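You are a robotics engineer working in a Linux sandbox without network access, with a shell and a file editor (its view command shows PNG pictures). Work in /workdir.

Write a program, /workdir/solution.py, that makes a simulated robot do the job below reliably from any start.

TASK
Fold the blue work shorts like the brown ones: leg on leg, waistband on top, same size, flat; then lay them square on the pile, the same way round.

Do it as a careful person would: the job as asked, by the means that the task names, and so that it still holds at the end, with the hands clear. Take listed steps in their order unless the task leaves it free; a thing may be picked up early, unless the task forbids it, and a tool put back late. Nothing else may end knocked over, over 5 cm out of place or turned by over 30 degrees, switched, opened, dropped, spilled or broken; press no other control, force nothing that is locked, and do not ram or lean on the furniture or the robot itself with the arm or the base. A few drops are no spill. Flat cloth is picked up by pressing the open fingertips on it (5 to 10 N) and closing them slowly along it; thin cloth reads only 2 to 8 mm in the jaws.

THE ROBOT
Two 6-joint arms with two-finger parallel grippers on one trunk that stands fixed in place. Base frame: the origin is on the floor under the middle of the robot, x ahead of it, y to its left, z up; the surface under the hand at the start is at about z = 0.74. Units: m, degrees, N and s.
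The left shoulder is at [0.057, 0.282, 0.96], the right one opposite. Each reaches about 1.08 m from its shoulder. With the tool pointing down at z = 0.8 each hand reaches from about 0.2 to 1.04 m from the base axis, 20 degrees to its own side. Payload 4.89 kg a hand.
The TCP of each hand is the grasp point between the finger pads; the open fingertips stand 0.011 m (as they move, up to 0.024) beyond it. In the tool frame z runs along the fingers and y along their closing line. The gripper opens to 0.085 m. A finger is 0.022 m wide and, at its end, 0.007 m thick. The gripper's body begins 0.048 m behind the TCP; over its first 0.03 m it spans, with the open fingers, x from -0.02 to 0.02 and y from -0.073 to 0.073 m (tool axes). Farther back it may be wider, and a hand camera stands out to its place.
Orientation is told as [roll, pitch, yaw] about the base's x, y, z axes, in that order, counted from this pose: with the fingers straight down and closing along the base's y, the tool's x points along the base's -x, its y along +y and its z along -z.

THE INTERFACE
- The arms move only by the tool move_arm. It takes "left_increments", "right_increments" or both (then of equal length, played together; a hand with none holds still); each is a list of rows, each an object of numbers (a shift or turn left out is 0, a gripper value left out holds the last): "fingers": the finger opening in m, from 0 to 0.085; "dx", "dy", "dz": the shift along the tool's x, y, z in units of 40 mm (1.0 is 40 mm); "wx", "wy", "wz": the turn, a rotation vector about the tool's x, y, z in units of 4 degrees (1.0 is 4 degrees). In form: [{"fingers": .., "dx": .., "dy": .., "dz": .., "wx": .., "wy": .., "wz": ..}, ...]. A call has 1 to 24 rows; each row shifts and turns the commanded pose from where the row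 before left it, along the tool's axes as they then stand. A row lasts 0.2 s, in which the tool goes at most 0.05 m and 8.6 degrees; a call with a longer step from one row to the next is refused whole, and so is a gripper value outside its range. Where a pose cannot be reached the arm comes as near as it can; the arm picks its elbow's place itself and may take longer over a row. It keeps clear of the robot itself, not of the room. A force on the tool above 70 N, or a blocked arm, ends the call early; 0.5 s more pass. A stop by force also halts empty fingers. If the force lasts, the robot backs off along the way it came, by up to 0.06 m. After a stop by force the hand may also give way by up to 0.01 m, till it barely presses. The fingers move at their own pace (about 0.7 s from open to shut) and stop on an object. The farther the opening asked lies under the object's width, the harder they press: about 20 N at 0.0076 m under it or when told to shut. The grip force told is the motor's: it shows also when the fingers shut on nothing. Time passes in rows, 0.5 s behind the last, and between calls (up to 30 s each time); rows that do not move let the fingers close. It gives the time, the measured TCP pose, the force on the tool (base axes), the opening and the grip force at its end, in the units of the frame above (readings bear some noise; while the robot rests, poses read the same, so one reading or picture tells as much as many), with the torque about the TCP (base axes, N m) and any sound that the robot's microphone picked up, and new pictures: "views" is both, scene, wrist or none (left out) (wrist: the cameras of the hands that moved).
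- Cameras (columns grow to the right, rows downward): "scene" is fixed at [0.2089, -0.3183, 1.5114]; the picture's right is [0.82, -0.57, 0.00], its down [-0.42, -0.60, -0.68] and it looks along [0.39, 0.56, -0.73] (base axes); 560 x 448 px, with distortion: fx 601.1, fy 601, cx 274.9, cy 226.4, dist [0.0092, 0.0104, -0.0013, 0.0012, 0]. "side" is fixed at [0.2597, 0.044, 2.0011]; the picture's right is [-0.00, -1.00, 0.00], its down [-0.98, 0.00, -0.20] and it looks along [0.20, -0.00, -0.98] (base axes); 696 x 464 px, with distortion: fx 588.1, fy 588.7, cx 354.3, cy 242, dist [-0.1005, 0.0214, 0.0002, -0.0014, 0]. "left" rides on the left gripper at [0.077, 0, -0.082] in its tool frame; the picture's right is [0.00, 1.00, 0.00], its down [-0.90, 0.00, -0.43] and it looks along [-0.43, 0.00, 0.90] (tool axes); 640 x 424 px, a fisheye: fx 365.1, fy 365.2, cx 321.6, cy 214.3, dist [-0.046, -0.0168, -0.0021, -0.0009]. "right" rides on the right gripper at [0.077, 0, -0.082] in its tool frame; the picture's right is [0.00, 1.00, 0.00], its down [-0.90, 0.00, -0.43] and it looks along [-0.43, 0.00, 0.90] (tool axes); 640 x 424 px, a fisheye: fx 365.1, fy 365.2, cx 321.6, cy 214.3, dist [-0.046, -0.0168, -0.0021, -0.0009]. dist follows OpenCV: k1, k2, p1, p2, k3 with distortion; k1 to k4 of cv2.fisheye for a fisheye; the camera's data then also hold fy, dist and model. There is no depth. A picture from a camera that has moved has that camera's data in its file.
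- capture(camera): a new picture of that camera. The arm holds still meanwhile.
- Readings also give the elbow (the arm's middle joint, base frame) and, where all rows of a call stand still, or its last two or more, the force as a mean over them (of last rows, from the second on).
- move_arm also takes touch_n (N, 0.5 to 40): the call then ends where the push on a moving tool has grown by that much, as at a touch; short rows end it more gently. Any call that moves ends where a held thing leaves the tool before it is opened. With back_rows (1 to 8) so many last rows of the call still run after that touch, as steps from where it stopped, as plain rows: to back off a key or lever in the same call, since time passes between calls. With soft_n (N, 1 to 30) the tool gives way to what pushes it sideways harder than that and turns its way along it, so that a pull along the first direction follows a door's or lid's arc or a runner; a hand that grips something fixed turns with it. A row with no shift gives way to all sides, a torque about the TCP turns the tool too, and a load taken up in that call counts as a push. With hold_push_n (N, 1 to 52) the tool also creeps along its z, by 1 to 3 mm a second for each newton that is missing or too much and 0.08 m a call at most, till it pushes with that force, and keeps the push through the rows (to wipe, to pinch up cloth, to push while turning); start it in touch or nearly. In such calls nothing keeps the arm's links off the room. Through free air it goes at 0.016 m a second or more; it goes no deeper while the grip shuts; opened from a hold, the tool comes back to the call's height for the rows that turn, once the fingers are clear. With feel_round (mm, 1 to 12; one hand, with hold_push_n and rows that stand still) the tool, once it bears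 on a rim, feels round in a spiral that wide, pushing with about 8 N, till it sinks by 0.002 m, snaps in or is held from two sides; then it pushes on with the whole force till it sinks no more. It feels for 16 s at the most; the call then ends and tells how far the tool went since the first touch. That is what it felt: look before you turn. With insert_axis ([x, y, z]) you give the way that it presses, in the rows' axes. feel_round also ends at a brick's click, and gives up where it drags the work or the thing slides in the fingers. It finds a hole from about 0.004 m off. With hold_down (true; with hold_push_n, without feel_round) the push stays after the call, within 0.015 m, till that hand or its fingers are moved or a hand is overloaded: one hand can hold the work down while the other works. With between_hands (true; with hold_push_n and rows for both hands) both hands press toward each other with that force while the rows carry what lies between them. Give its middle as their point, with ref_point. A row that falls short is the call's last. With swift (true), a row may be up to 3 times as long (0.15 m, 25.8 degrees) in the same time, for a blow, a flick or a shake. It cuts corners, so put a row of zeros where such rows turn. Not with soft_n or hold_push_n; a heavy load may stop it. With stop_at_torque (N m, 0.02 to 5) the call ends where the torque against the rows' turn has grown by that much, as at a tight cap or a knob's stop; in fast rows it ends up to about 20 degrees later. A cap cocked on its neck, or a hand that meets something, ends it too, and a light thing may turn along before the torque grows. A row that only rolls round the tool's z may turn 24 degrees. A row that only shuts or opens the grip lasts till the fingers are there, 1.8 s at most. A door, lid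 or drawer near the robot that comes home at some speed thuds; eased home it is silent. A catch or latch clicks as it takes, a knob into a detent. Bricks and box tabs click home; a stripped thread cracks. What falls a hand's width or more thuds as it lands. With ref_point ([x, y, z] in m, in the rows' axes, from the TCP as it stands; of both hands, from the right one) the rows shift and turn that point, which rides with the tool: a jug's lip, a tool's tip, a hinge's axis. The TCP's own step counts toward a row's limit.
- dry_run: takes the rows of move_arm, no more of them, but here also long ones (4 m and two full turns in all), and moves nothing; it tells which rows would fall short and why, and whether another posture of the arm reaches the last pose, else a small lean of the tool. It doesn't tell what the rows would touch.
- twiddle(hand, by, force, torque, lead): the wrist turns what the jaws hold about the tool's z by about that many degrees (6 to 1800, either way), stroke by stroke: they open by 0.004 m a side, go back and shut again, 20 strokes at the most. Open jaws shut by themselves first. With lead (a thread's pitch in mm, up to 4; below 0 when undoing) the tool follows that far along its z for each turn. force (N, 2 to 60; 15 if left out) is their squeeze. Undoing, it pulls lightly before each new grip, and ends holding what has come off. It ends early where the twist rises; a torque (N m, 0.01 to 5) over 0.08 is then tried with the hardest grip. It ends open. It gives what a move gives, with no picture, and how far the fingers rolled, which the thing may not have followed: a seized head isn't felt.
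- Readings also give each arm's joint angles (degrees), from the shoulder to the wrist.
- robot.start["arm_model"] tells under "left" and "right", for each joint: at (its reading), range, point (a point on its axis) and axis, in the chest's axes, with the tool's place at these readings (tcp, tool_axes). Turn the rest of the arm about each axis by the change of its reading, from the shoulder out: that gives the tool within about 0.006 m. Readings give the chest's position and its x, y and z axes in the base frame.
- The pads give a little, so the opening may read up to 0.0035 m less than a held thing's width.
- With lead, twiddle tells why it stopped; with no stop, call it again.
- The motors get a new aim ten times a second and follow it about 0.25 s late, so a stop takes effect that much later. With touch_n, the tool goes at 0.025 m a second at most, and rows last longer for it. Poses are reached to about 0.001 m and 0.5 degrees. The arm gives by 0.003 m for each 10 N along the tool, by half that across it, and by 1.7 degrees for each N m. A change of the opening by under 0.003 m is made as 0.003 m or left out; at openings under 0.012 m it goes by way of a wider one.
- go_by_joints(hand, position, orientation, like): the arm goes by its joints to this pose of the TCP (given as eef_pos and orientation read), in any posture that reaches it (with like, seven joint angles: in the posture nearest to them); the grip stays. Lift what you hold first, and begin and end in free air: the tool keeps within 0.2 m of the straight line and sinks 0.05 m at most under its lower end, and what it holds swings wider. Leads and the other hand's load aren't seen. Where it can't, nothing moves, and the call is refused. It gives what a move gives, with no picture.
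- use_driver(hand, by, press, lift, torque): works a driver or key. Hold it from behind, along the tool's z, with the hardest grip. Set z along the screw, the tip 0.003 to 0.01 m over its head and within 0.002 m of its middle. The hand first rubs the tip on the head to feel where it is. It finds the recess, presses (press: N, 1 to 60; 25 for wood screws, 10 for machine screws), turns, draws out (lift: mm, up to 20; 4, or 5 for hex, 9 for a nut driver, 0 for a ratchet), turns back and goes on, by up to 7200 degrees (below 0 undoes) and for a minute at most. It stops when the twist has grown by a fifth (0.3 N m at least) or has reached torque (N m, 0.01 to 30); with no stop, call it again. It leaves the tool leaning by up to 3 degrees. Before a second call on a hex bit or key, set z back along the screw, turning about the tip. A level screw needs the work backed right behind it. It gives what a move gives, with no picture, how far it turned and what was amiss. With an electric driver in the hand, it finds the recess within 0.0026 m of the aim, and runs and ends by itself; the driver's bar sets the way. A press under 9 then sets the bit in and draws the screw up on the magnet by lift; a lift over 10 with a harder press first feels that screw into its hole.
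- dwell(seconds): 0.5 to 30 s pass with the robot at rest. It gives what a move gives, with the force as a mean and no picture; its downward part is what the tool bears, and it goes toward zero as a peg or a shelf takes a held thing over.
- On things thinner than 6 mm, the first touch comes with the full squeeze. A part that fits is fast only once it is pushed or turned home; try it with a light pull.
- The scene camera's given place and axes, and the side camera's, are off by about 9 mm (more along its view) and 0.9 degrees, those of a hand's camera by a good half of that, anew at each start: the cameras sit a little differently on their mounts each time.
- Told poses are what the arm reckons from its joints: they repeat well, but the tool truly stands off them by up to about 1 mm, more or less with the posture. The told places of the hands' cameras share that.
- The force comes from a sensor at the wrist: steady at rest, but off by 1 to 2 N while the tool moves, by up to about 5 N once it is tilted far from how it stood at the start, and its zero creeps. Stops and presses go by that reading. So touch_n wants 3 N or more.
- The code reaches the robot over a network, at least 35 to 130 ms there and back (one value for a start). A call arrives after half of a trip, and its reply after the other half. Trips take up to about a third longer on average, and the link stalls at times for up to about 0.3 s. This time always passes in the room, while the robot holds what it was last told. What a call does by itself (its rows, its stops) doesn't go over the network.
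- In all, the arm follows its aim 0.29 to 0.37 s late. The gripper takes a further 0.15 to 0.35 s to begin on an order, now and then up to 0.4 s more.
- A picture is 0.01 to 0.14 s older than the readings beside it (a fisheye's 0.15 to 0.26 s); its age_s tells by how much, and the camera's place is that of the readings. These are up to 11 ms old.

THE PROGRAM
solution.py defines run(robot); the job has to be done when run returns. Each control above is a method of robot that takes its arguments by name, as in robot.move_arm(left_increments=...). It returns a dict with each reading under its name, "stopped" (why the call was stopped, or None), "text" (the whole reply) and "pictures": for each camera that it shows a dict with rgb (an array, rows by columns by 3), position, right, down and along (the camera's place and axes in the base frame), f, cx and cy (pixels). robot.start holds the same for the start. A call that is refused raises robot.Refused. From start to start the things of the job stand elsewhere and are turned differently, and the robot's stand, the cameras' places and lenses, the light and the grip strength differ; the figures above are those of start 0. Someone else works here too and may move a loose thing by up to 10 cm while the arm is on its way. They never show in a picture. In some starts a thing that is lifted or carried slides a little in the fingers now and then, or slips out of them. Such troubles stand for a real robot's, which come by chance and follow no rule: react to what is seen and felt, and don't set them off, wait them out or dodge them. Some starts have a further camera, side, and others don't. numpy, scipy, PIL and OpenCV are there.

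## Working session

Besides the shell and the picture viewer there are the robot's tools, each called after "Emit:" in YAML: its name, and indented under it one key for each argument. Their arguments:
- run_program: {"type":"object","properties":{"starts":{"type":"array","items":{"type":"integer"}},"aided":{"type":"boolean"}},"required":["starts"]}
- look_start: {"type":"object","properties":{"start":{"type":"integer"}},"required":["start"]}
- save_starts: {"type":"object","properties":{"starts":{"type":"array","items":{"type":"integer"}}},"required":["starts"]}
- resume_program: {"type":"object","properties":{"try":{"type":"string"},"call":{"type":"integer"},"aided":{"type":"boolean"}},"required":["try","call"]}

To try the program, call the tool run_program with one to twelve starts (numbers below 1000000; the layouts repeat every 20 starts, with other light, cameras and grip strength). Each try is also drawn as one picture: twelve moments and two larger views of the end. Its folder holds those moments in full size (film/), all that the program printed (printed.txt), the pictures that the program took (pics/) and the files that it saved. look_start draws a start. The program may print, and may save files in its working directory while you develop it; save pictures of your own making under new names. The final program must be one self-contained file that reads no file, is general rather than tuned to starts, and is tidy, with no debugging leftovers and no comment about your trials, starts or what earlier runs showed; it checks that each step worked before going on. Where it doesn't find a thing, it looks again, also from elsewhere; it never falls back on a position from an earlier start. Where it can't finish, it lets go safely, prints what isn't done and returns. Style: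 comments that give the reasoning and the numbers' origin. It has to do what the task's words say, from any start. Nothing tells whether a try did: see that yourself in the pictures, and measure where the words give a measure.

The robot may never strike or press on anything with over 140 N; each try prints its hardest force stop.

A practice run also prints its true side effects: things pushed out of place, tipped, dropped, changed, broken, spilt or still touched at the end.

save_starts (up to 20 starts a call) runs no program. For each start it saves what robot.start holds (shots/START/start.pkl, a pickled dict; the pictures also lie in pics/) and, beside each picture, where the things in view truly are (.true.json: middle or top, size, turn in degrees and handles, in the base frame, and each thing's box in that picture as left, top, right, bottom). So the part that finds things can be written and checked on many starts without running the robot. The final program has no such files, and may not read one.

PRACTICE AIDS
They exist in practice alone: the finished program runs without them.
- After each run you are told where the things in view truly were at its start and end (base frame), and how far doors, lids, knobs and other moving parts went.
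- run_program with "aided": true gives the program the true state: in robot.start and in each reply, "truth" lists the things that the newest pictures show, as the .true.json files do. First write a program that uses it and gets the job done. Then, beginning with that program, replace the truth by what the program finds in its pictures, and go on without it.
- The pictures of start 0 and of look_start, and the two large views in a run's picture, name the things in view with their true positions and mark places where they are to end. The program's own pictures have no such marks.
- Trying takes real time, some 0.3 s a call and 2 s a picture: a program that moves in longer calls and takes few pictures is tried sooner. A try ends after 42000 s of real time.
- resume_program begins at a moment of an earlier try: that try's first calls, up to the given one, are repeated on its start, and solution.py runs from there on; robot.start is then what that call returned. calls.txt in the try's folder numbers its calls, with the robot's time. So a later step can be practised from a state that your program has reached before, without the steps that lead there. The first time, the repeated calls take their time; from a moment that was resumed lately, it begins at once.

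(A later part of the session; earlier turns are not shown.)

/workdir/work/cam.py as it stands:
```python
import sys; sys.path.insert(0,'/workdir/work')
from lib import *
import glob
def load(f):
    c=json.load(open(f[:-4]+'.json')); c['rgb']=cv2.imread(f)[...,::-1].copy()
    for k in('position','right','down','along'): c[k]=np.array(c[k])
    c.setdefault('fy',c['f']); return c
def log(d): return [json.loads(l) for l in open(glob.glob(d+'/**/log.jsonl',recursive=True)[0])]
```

```bash
cd /workdir && cat work/tops.py; cat work/chk6.py; md5sum solution.py; ls -la solution.py runs/018_start403
```

```text
"""top views (from the last pair of right-hand pictures before a tag) with the true pile outline"""
import sys,json,glob,os; sys.path.insert(0,'/workdir/work')
from cam import *
PILES={0:(.454,-.467,-83),1:(.462,-.52,-69),2:(.437,-.531,-109),3:(.489,-.42,-96),4:(.394,-.526,-96),5:(.434,-.5,-95),6:(.453,-.476,-84),7:(.432,-.518,-79),8:(.476,-.487,-87),9:(.475,-.475,-83),10:(.569,-.447,-96),11:(0.396,-0.382,-97.0),12:(.543,-.44,-70),13:(.509,-.503,-97),14:(.454,-.526,-69),15:(.508,-.5,-86),16:(.502,-.443,-84),17:(.557,-.496,-116),18:(.425,-.378,-96),19:(.531,-.528,-72)}
def pile_rect(t):
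    a=math.radians(t['yaw']+90); R=np.array([[math.cos(a),-math.sin(a)],[math.sin(a),math.cos(a)]])
    return np.array([[.139,.1585],[.139,-.1585],[-.139,-.1585],[-.139,.1585]])@R.T+t['centre'][:2]
def top(pics,z,c,half=0.22,res=0.001):
    n=np.arange(round(2*half/res))*res; xs=c[0]+half-n; ys=c[1]+half-n
    X,Y=np.meshgrid(xs,ys,indexing='ij'); out=np.zeros(X.shape+(3,),np.uint8); best=np.full(X.shape,9.)
    for p in pics:
        u,v=project(p,np.dstack([X,Y,np.full_like(X,z)])); off=np.hypot(X-p['position'][0],Y-p['position'][1])
        use=(v>1)&(v<(255 if p['model']=='fisheye' else 1000))&(u>0)&(off<best)
        im=cv2.remap(p['rgb'],u.astype(np.float32),v.astype(np.float32),cv2.INTER_LINEAR); out[use]=im[use]; best[use]=off[use]
    return out,lambda P:np.round(np.c_[c[1]+half-P[:,1],c[0]+half-P[:,0]]/res).astype(np.int32)
if __name__=='__main__':
    out,which=sys.argv[1:3]; ims=[]
    for d in sys.argv[3:]:
        fs=sorted(glob.glob(d+'/pics/*_right.png'))
        k=int(d.split('start')[-1])%20; br=[dict(centre=PILES[k][:2],yaw=PILES[k][2])]
        if not br: continue
        if which=='end': pics=[load(f) for f in fs[-2:]]; z=0.785; c=br[-1]['centre']
        elif which=='pile': pics=[load(f) for f in fs[1:3]]; z=0.772; c=br[0]['centre']
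        im,f=top(pics,z,c); im=np.ascontiguousarray(im[...,::-1]); cv2.polylines(im,[f(pile_rect(br[-1]))],True,(0,0,255),1)
        cv2.putText(im,d.split('/')[-1],(4,14),0,0.5,(0,0,255),1); ims.append(im)
    while len(ims)%4: ims.append(0*ims[0])
    cv2.imwrite(out,np.vstack([np.hstack(ims[i:i+4]) for i in range(0,len(ims),4)]))
"""replays the looks of unaided runs"""
import sys,importlib.util; sys.path.insert(0,'/workdir/work')
from cam import *
from tops import PILES
spec=importlib.util.spec_from_file_location('sol','/workdir/work/prog.py'); M=importlib.util.module_from_spec(spec); spec.loader.exec_module(M)
M.note=lambda *a,**k:None
np.set_printoptions(precision=3,suppress=True,linewidth=200)
mm=lambda a:str(np.round(np.array(a)*1000).astype(int).ravel()).replace('  ',' ')
for d in sys.argv[1:]:
    class R: start={}
    job=M.Job(R); k=int(d.split('start')[-1])%20; T=M.Frame(PILES[k][:2],PILES[k][2]+90)
    def use(hand,fs):
        pics=[load(f) for f in fs]
        if hand not in job.cameras: job.cameras[hand]=M.Camera(pics[0])
        job.look=lambda *a:pics; return pics
    Rr=sorted(glob.glob(d+'/pics/*_right.png'))
    try:
        use('left',sorted(glob.glob(d+'/pics/*_left.png'))[1:3]); F=job.flat=job.see_flat(M.Frame((.5,0),0))
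        use('right',Rr[1:3]); P0=job.pile=job.see_pile(M.Frame((.48,-.46),0))
        use('right',Rr[-10:-8]); H=job.see_half(F)
        use('right',Rr[-8:-6]); K=job.see_packet(job.spot())
        use('right',Rr[-6:-4]); P=job.pile=job.see_pile(P0)
        use('right',Rr[-4:-2]); A=job.see_laid(P)
        use('right',Rr[-2:]); B=job.see_laid(P)
        e=lambda o:mm(M.extent(P.locate(o.points))-M.extent(P.own))
        print(d[-3:],'flat',mm([F.length]),'pile',mm([P0.length,P0.width,P.length,P.width]),'err',mm(T.locate(P.centre)),round(P.yaw-T.yaw,1),'half',mm([H.length,H.width]),'pkt',mm([K.length,K.width]),round(K.yaw-F.yaw,1),'laid',mm([A.length,A.width]),e(A),'end',mm([B.length,B.width]),e(B),round(B.yaw-P.yaw,1))
    except Exception as e: print(d,e)
b49ab9bd0c51c45eaad1037f66ba271b  solution.py
-rw-r--r-- 1 agent agent 44561 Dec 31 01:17 solution.py

runs/018_start403:
total 1332
drwxr-xr-x   4 agent agent    4096 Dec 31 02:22 .
drwxr-xr-x 103 agent agent    4096 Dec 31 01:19 ..
-rw-r--r--   1 agent agent    1233 Jan  1  1970 calls.txt
drwxr-xr-x   2 agent agent    4096 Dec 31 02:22 film
-rw-r--r--   1 agent agent 1293570 Jan  1  1970 film.png
drwxr-xr-x   2 agent agent    4096 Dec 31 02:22 pics
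-rw-r--r--   1 agent agent      52 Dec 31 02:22 printed.txt
-rw-r--r--   1 agent agent   44561 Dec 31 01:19 solution.py
```

View /workdir/work/t.png

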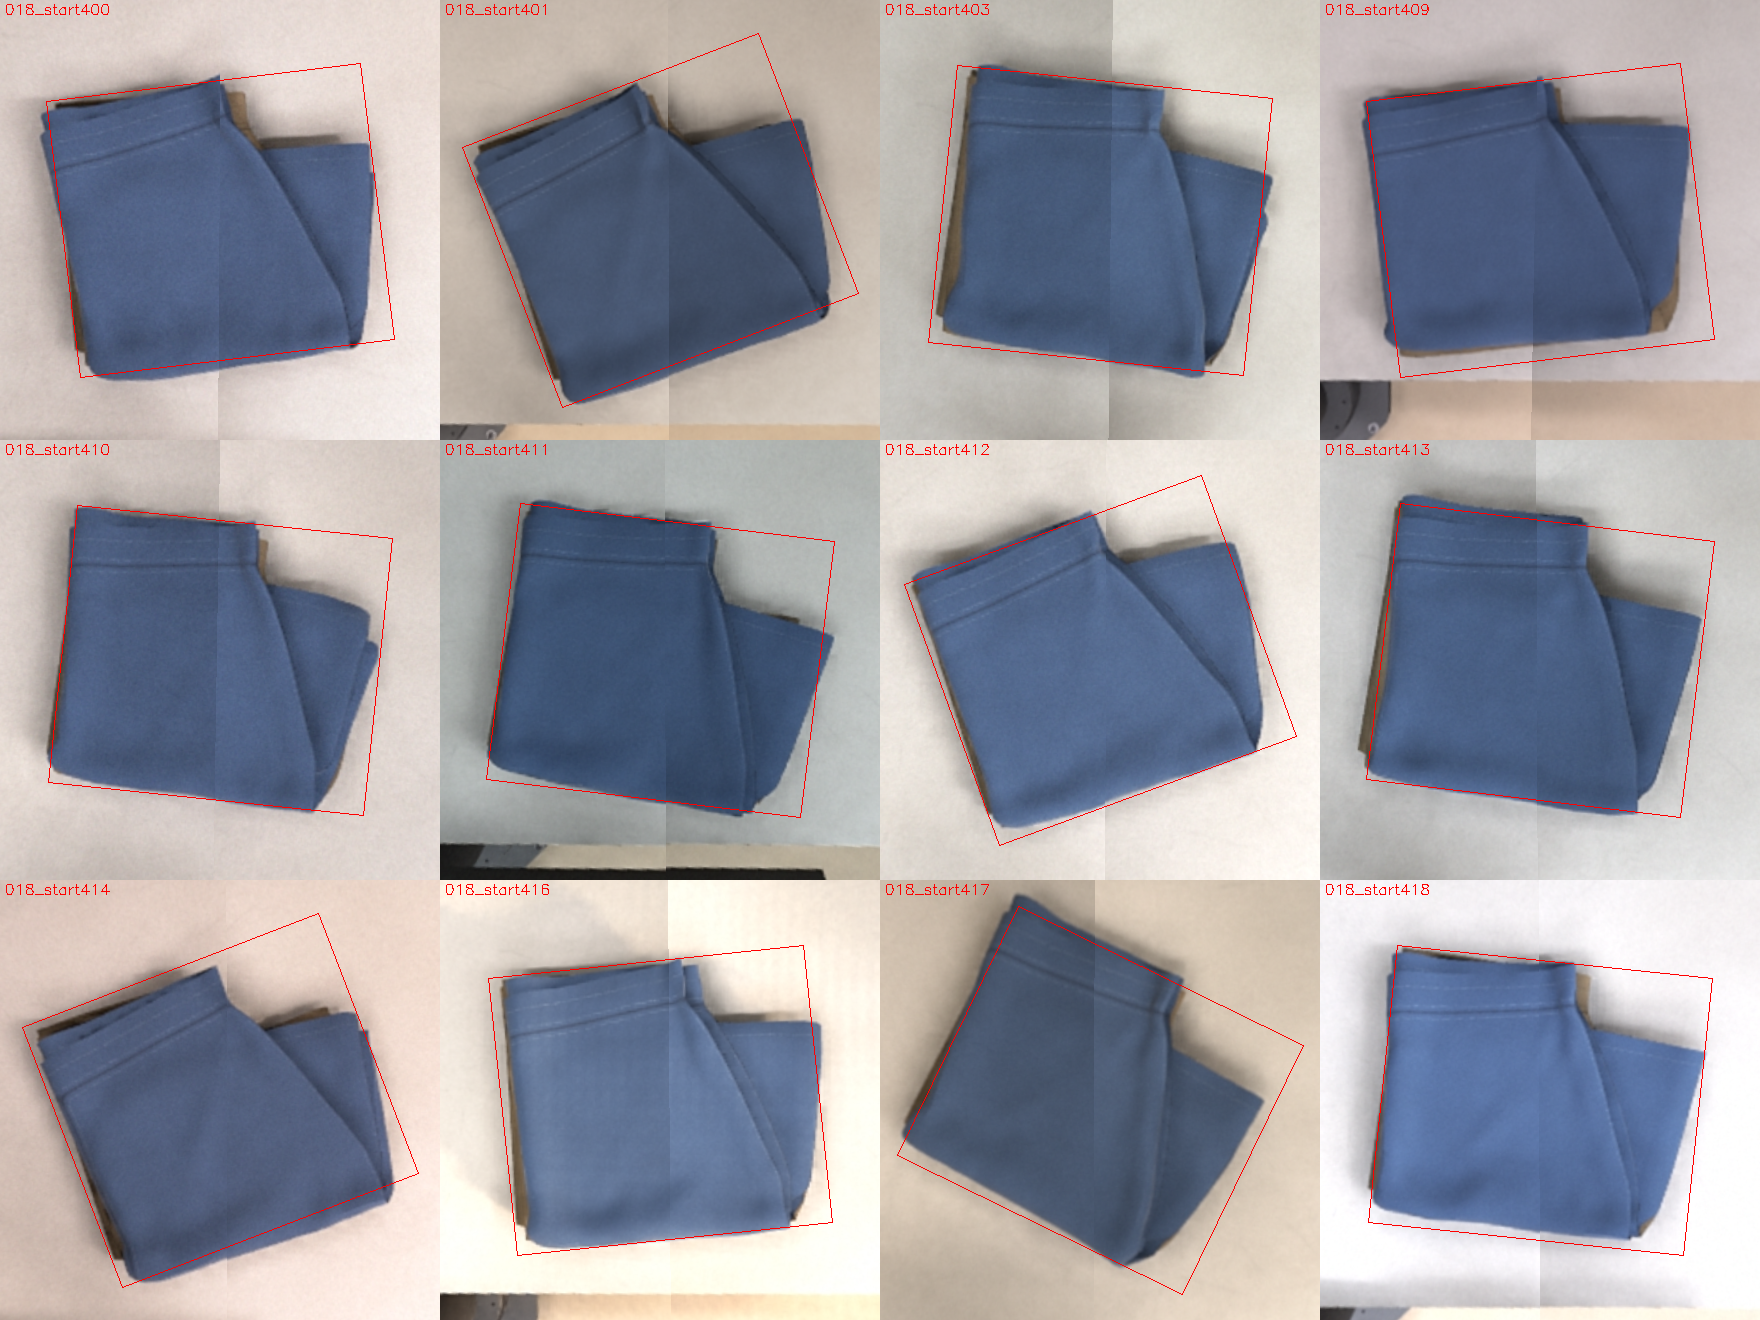

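View /workdir/runs/018_start401/film.png

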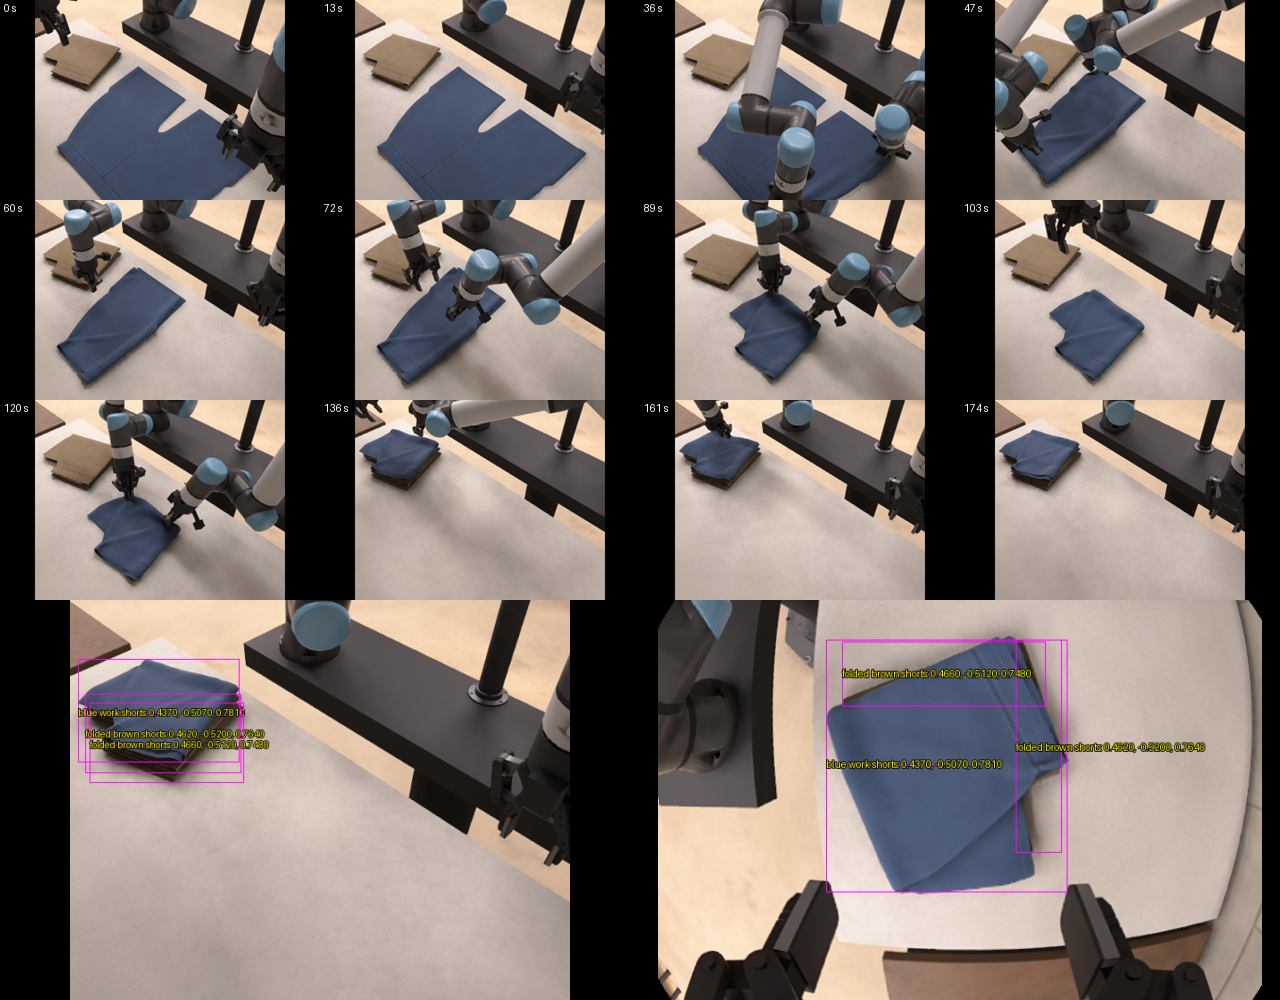

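```bash
cd /workdir && cmp solution.py runs/018_start403/solution.py && echo same file && python3 - <<'E'
import numpy as np
# start: pile middle, turn; hem corners, waist corners, middle of the top edge (all as reported)
D={403:((.489,-.42),-96,[(.533,-.588),(.494,-.569),(.616,-.48),(.619,-.472),(.643,-.294)]),
410:((.569,-.447),-96,[(.617,-.605),(.584,-.613),(.705,-.489),(.703,-.49),(.722,-.307)]),
411:((.396,-.38),-98,[(.42,-.557),(.408,-.536),(.528,-.431),(.526,-.434),(.552,-.249)]),
412:((.543,-.44),-70,[(.659,-.574),(.633,-.582),(.684,-.426),(.686,-.432),(.62,-.253)]),
413:((.509,-.503),-97,[(.55,-.671),(.521,-.638),(.634,-.56),(.647,-.553),(.664,-.38)]),
414:((.454,-.527),-69,[(.548,-.661),(.525,-.665),(.59,-.518),(.584,-.5),(.52,-.344)]),
417:((.557,-.496),-116,[(.547,-.666),(.514,-.644),(.667,-.58),(.669,-.584),(.75,-.416)]),
418:((.425,-.378),-96,[(.471,-.548),(.468,-.537),(.555,-.417),(.562,-.413),(.568,-.233)]),
400:((.454,-.467),-83,[(.533,-.617),(.505,-.622),(.595,-.464),(.593,-.469),(.56,-.287)]),
401:((.462,-.52),-69,[(.57,-.657),(.524,-.644),(.6,-.487),(.598,-.498),(.522,-.327)]),
409:((.475,-.475),-83,[(.567,-.632),(.549,-.626),(.612,-.483),(.611,-.491),(.588,-.301)]),
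416:((.502,-.443),-84,[(.581,-.603),(.557,-.598),(.643,-.461),(.64,-.476),(.621,-.284)])}
print('start  waist edge  hem side  fold side (mm beyond the pile edge)  width  turn')
for k,(c,y,P) in D.items():
    a=np.radians(y+90); R=np.array([[np.cos(a),-np.sin(a)],[np.sin(a),np.cos(a)]])
    q=(np.array(P)-c)@R
    w=q[4]-q[2:4].mean(0)
    print(k, round(1000*(q[2:,0].max()-.139)), round(1000*(-q[:2,1].min()-.1585)), round(1000*(q[4,1]-.1585)), round(q[4,1]-q[:2,1].min(),3), round(np.degrees(np.arctan2(-w[0],w[1])),1))
E
python3 - <<'E'
import cv2,numpy as np,glob
ims=[]
for d in sorted(glob.glob('/workdir/runs/018_*')):
    f=sorted(glob.glob(d+'/film/*.png'))[-1]; im=cv2.resize(cv2.imread(f),(480,384))
    cv2.putText(im,d[-3:],(4,20),0,0.7,(0,0,255),2); ims.append(im)
cv2.imwrite('/workdir/work/ends.png',np.vstack([np.hstack(ims[i:i+4]) for i in (0,4,8)]))
E
```

```text
same file
start  waist edge  hem side  fold side (mm beyond the pile edge)  width  turn
403 1 4 -17 0.304 -2.0
410 1 5 -3 0.319 0.4
411 -1 13 -7 0.323 0.2
412 -2 7 -9 0.315 0.3
413 4 3 -18 0.303 -0.6
414 -8 0 -11 0.306 1.1
417 0 -1 -2 0.314 -0.3
418 1 6 1 0.323 3.0
400 1 2 7 0.326 3.7
401 2 8 0 0.325 4.0
409 -4 9 0 0.326 0.2
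416 -1 9 -13 0.313 0.3
```

View /workdir/work/ends.png

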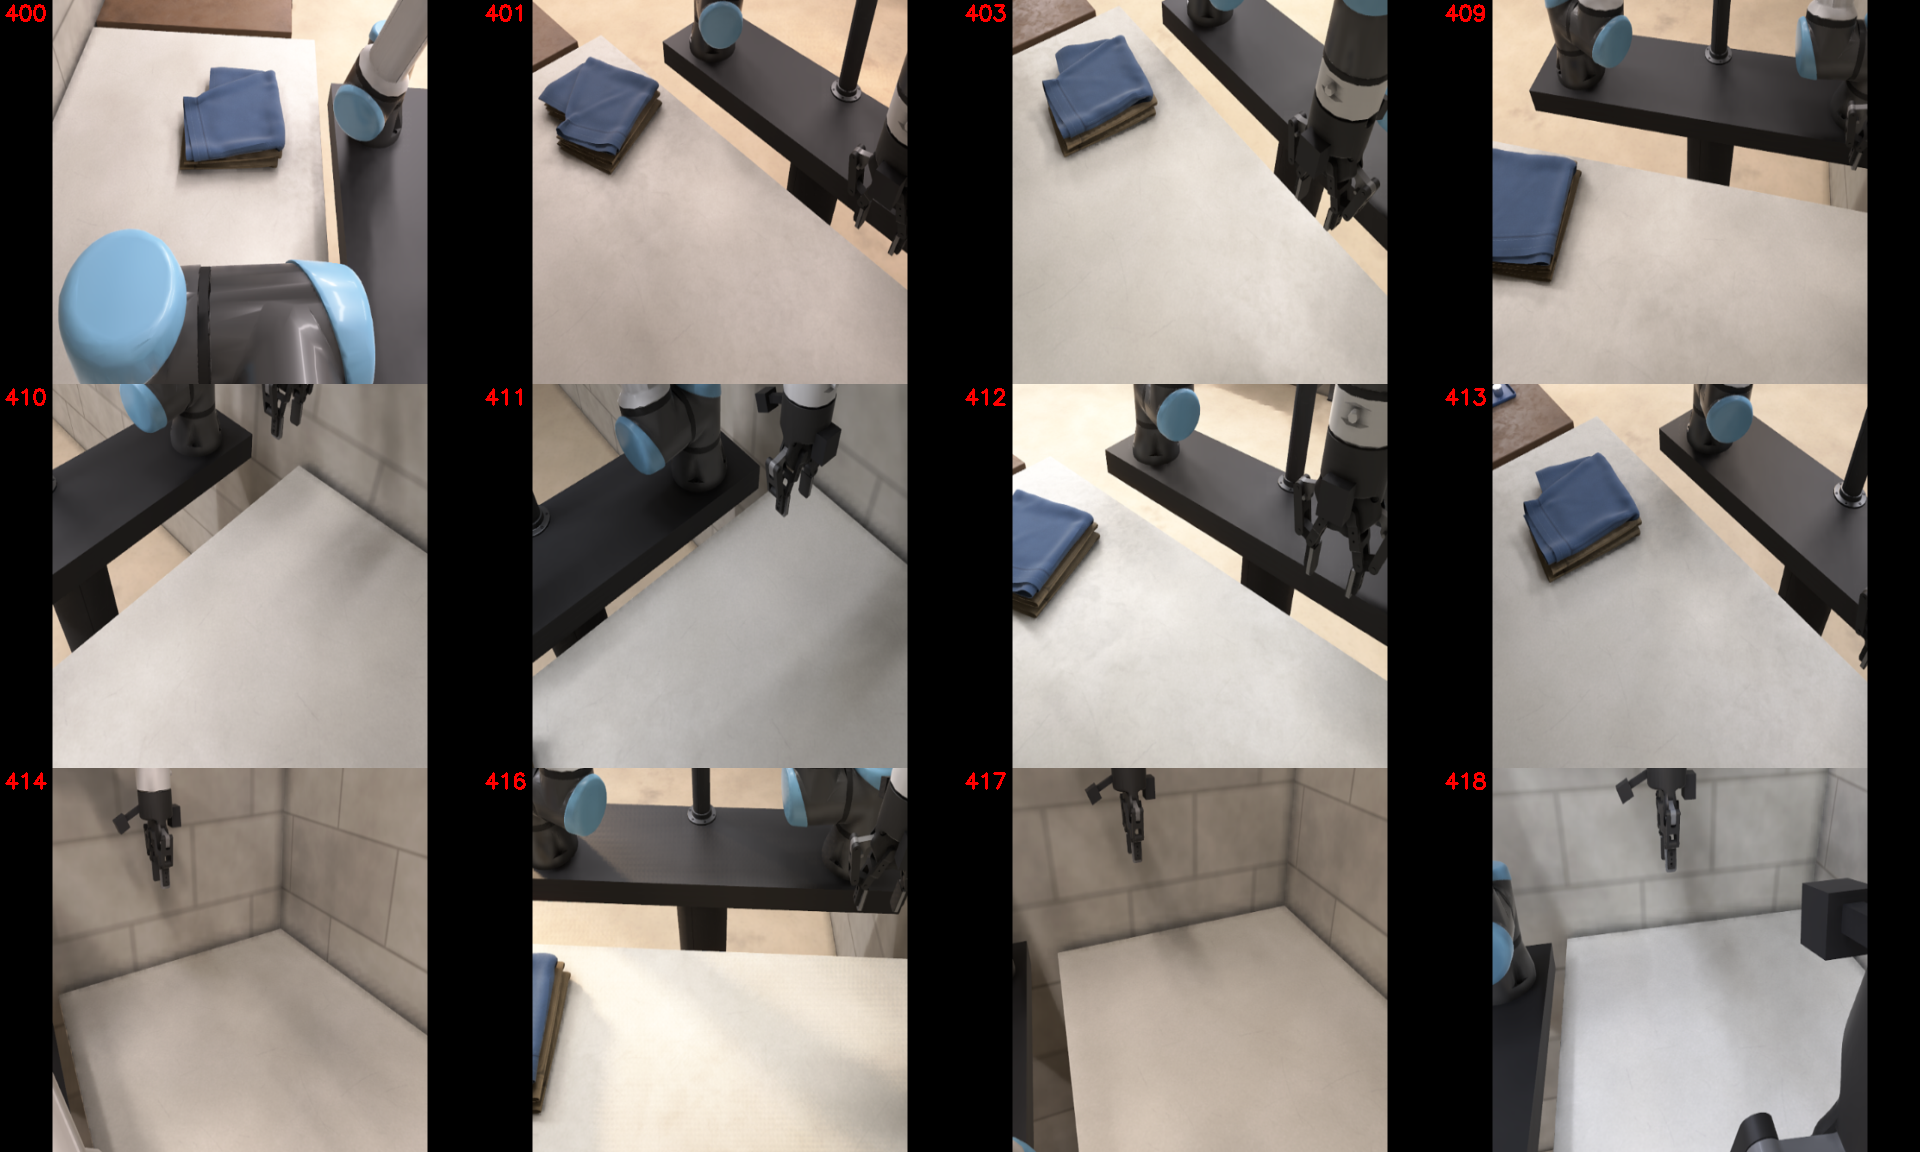

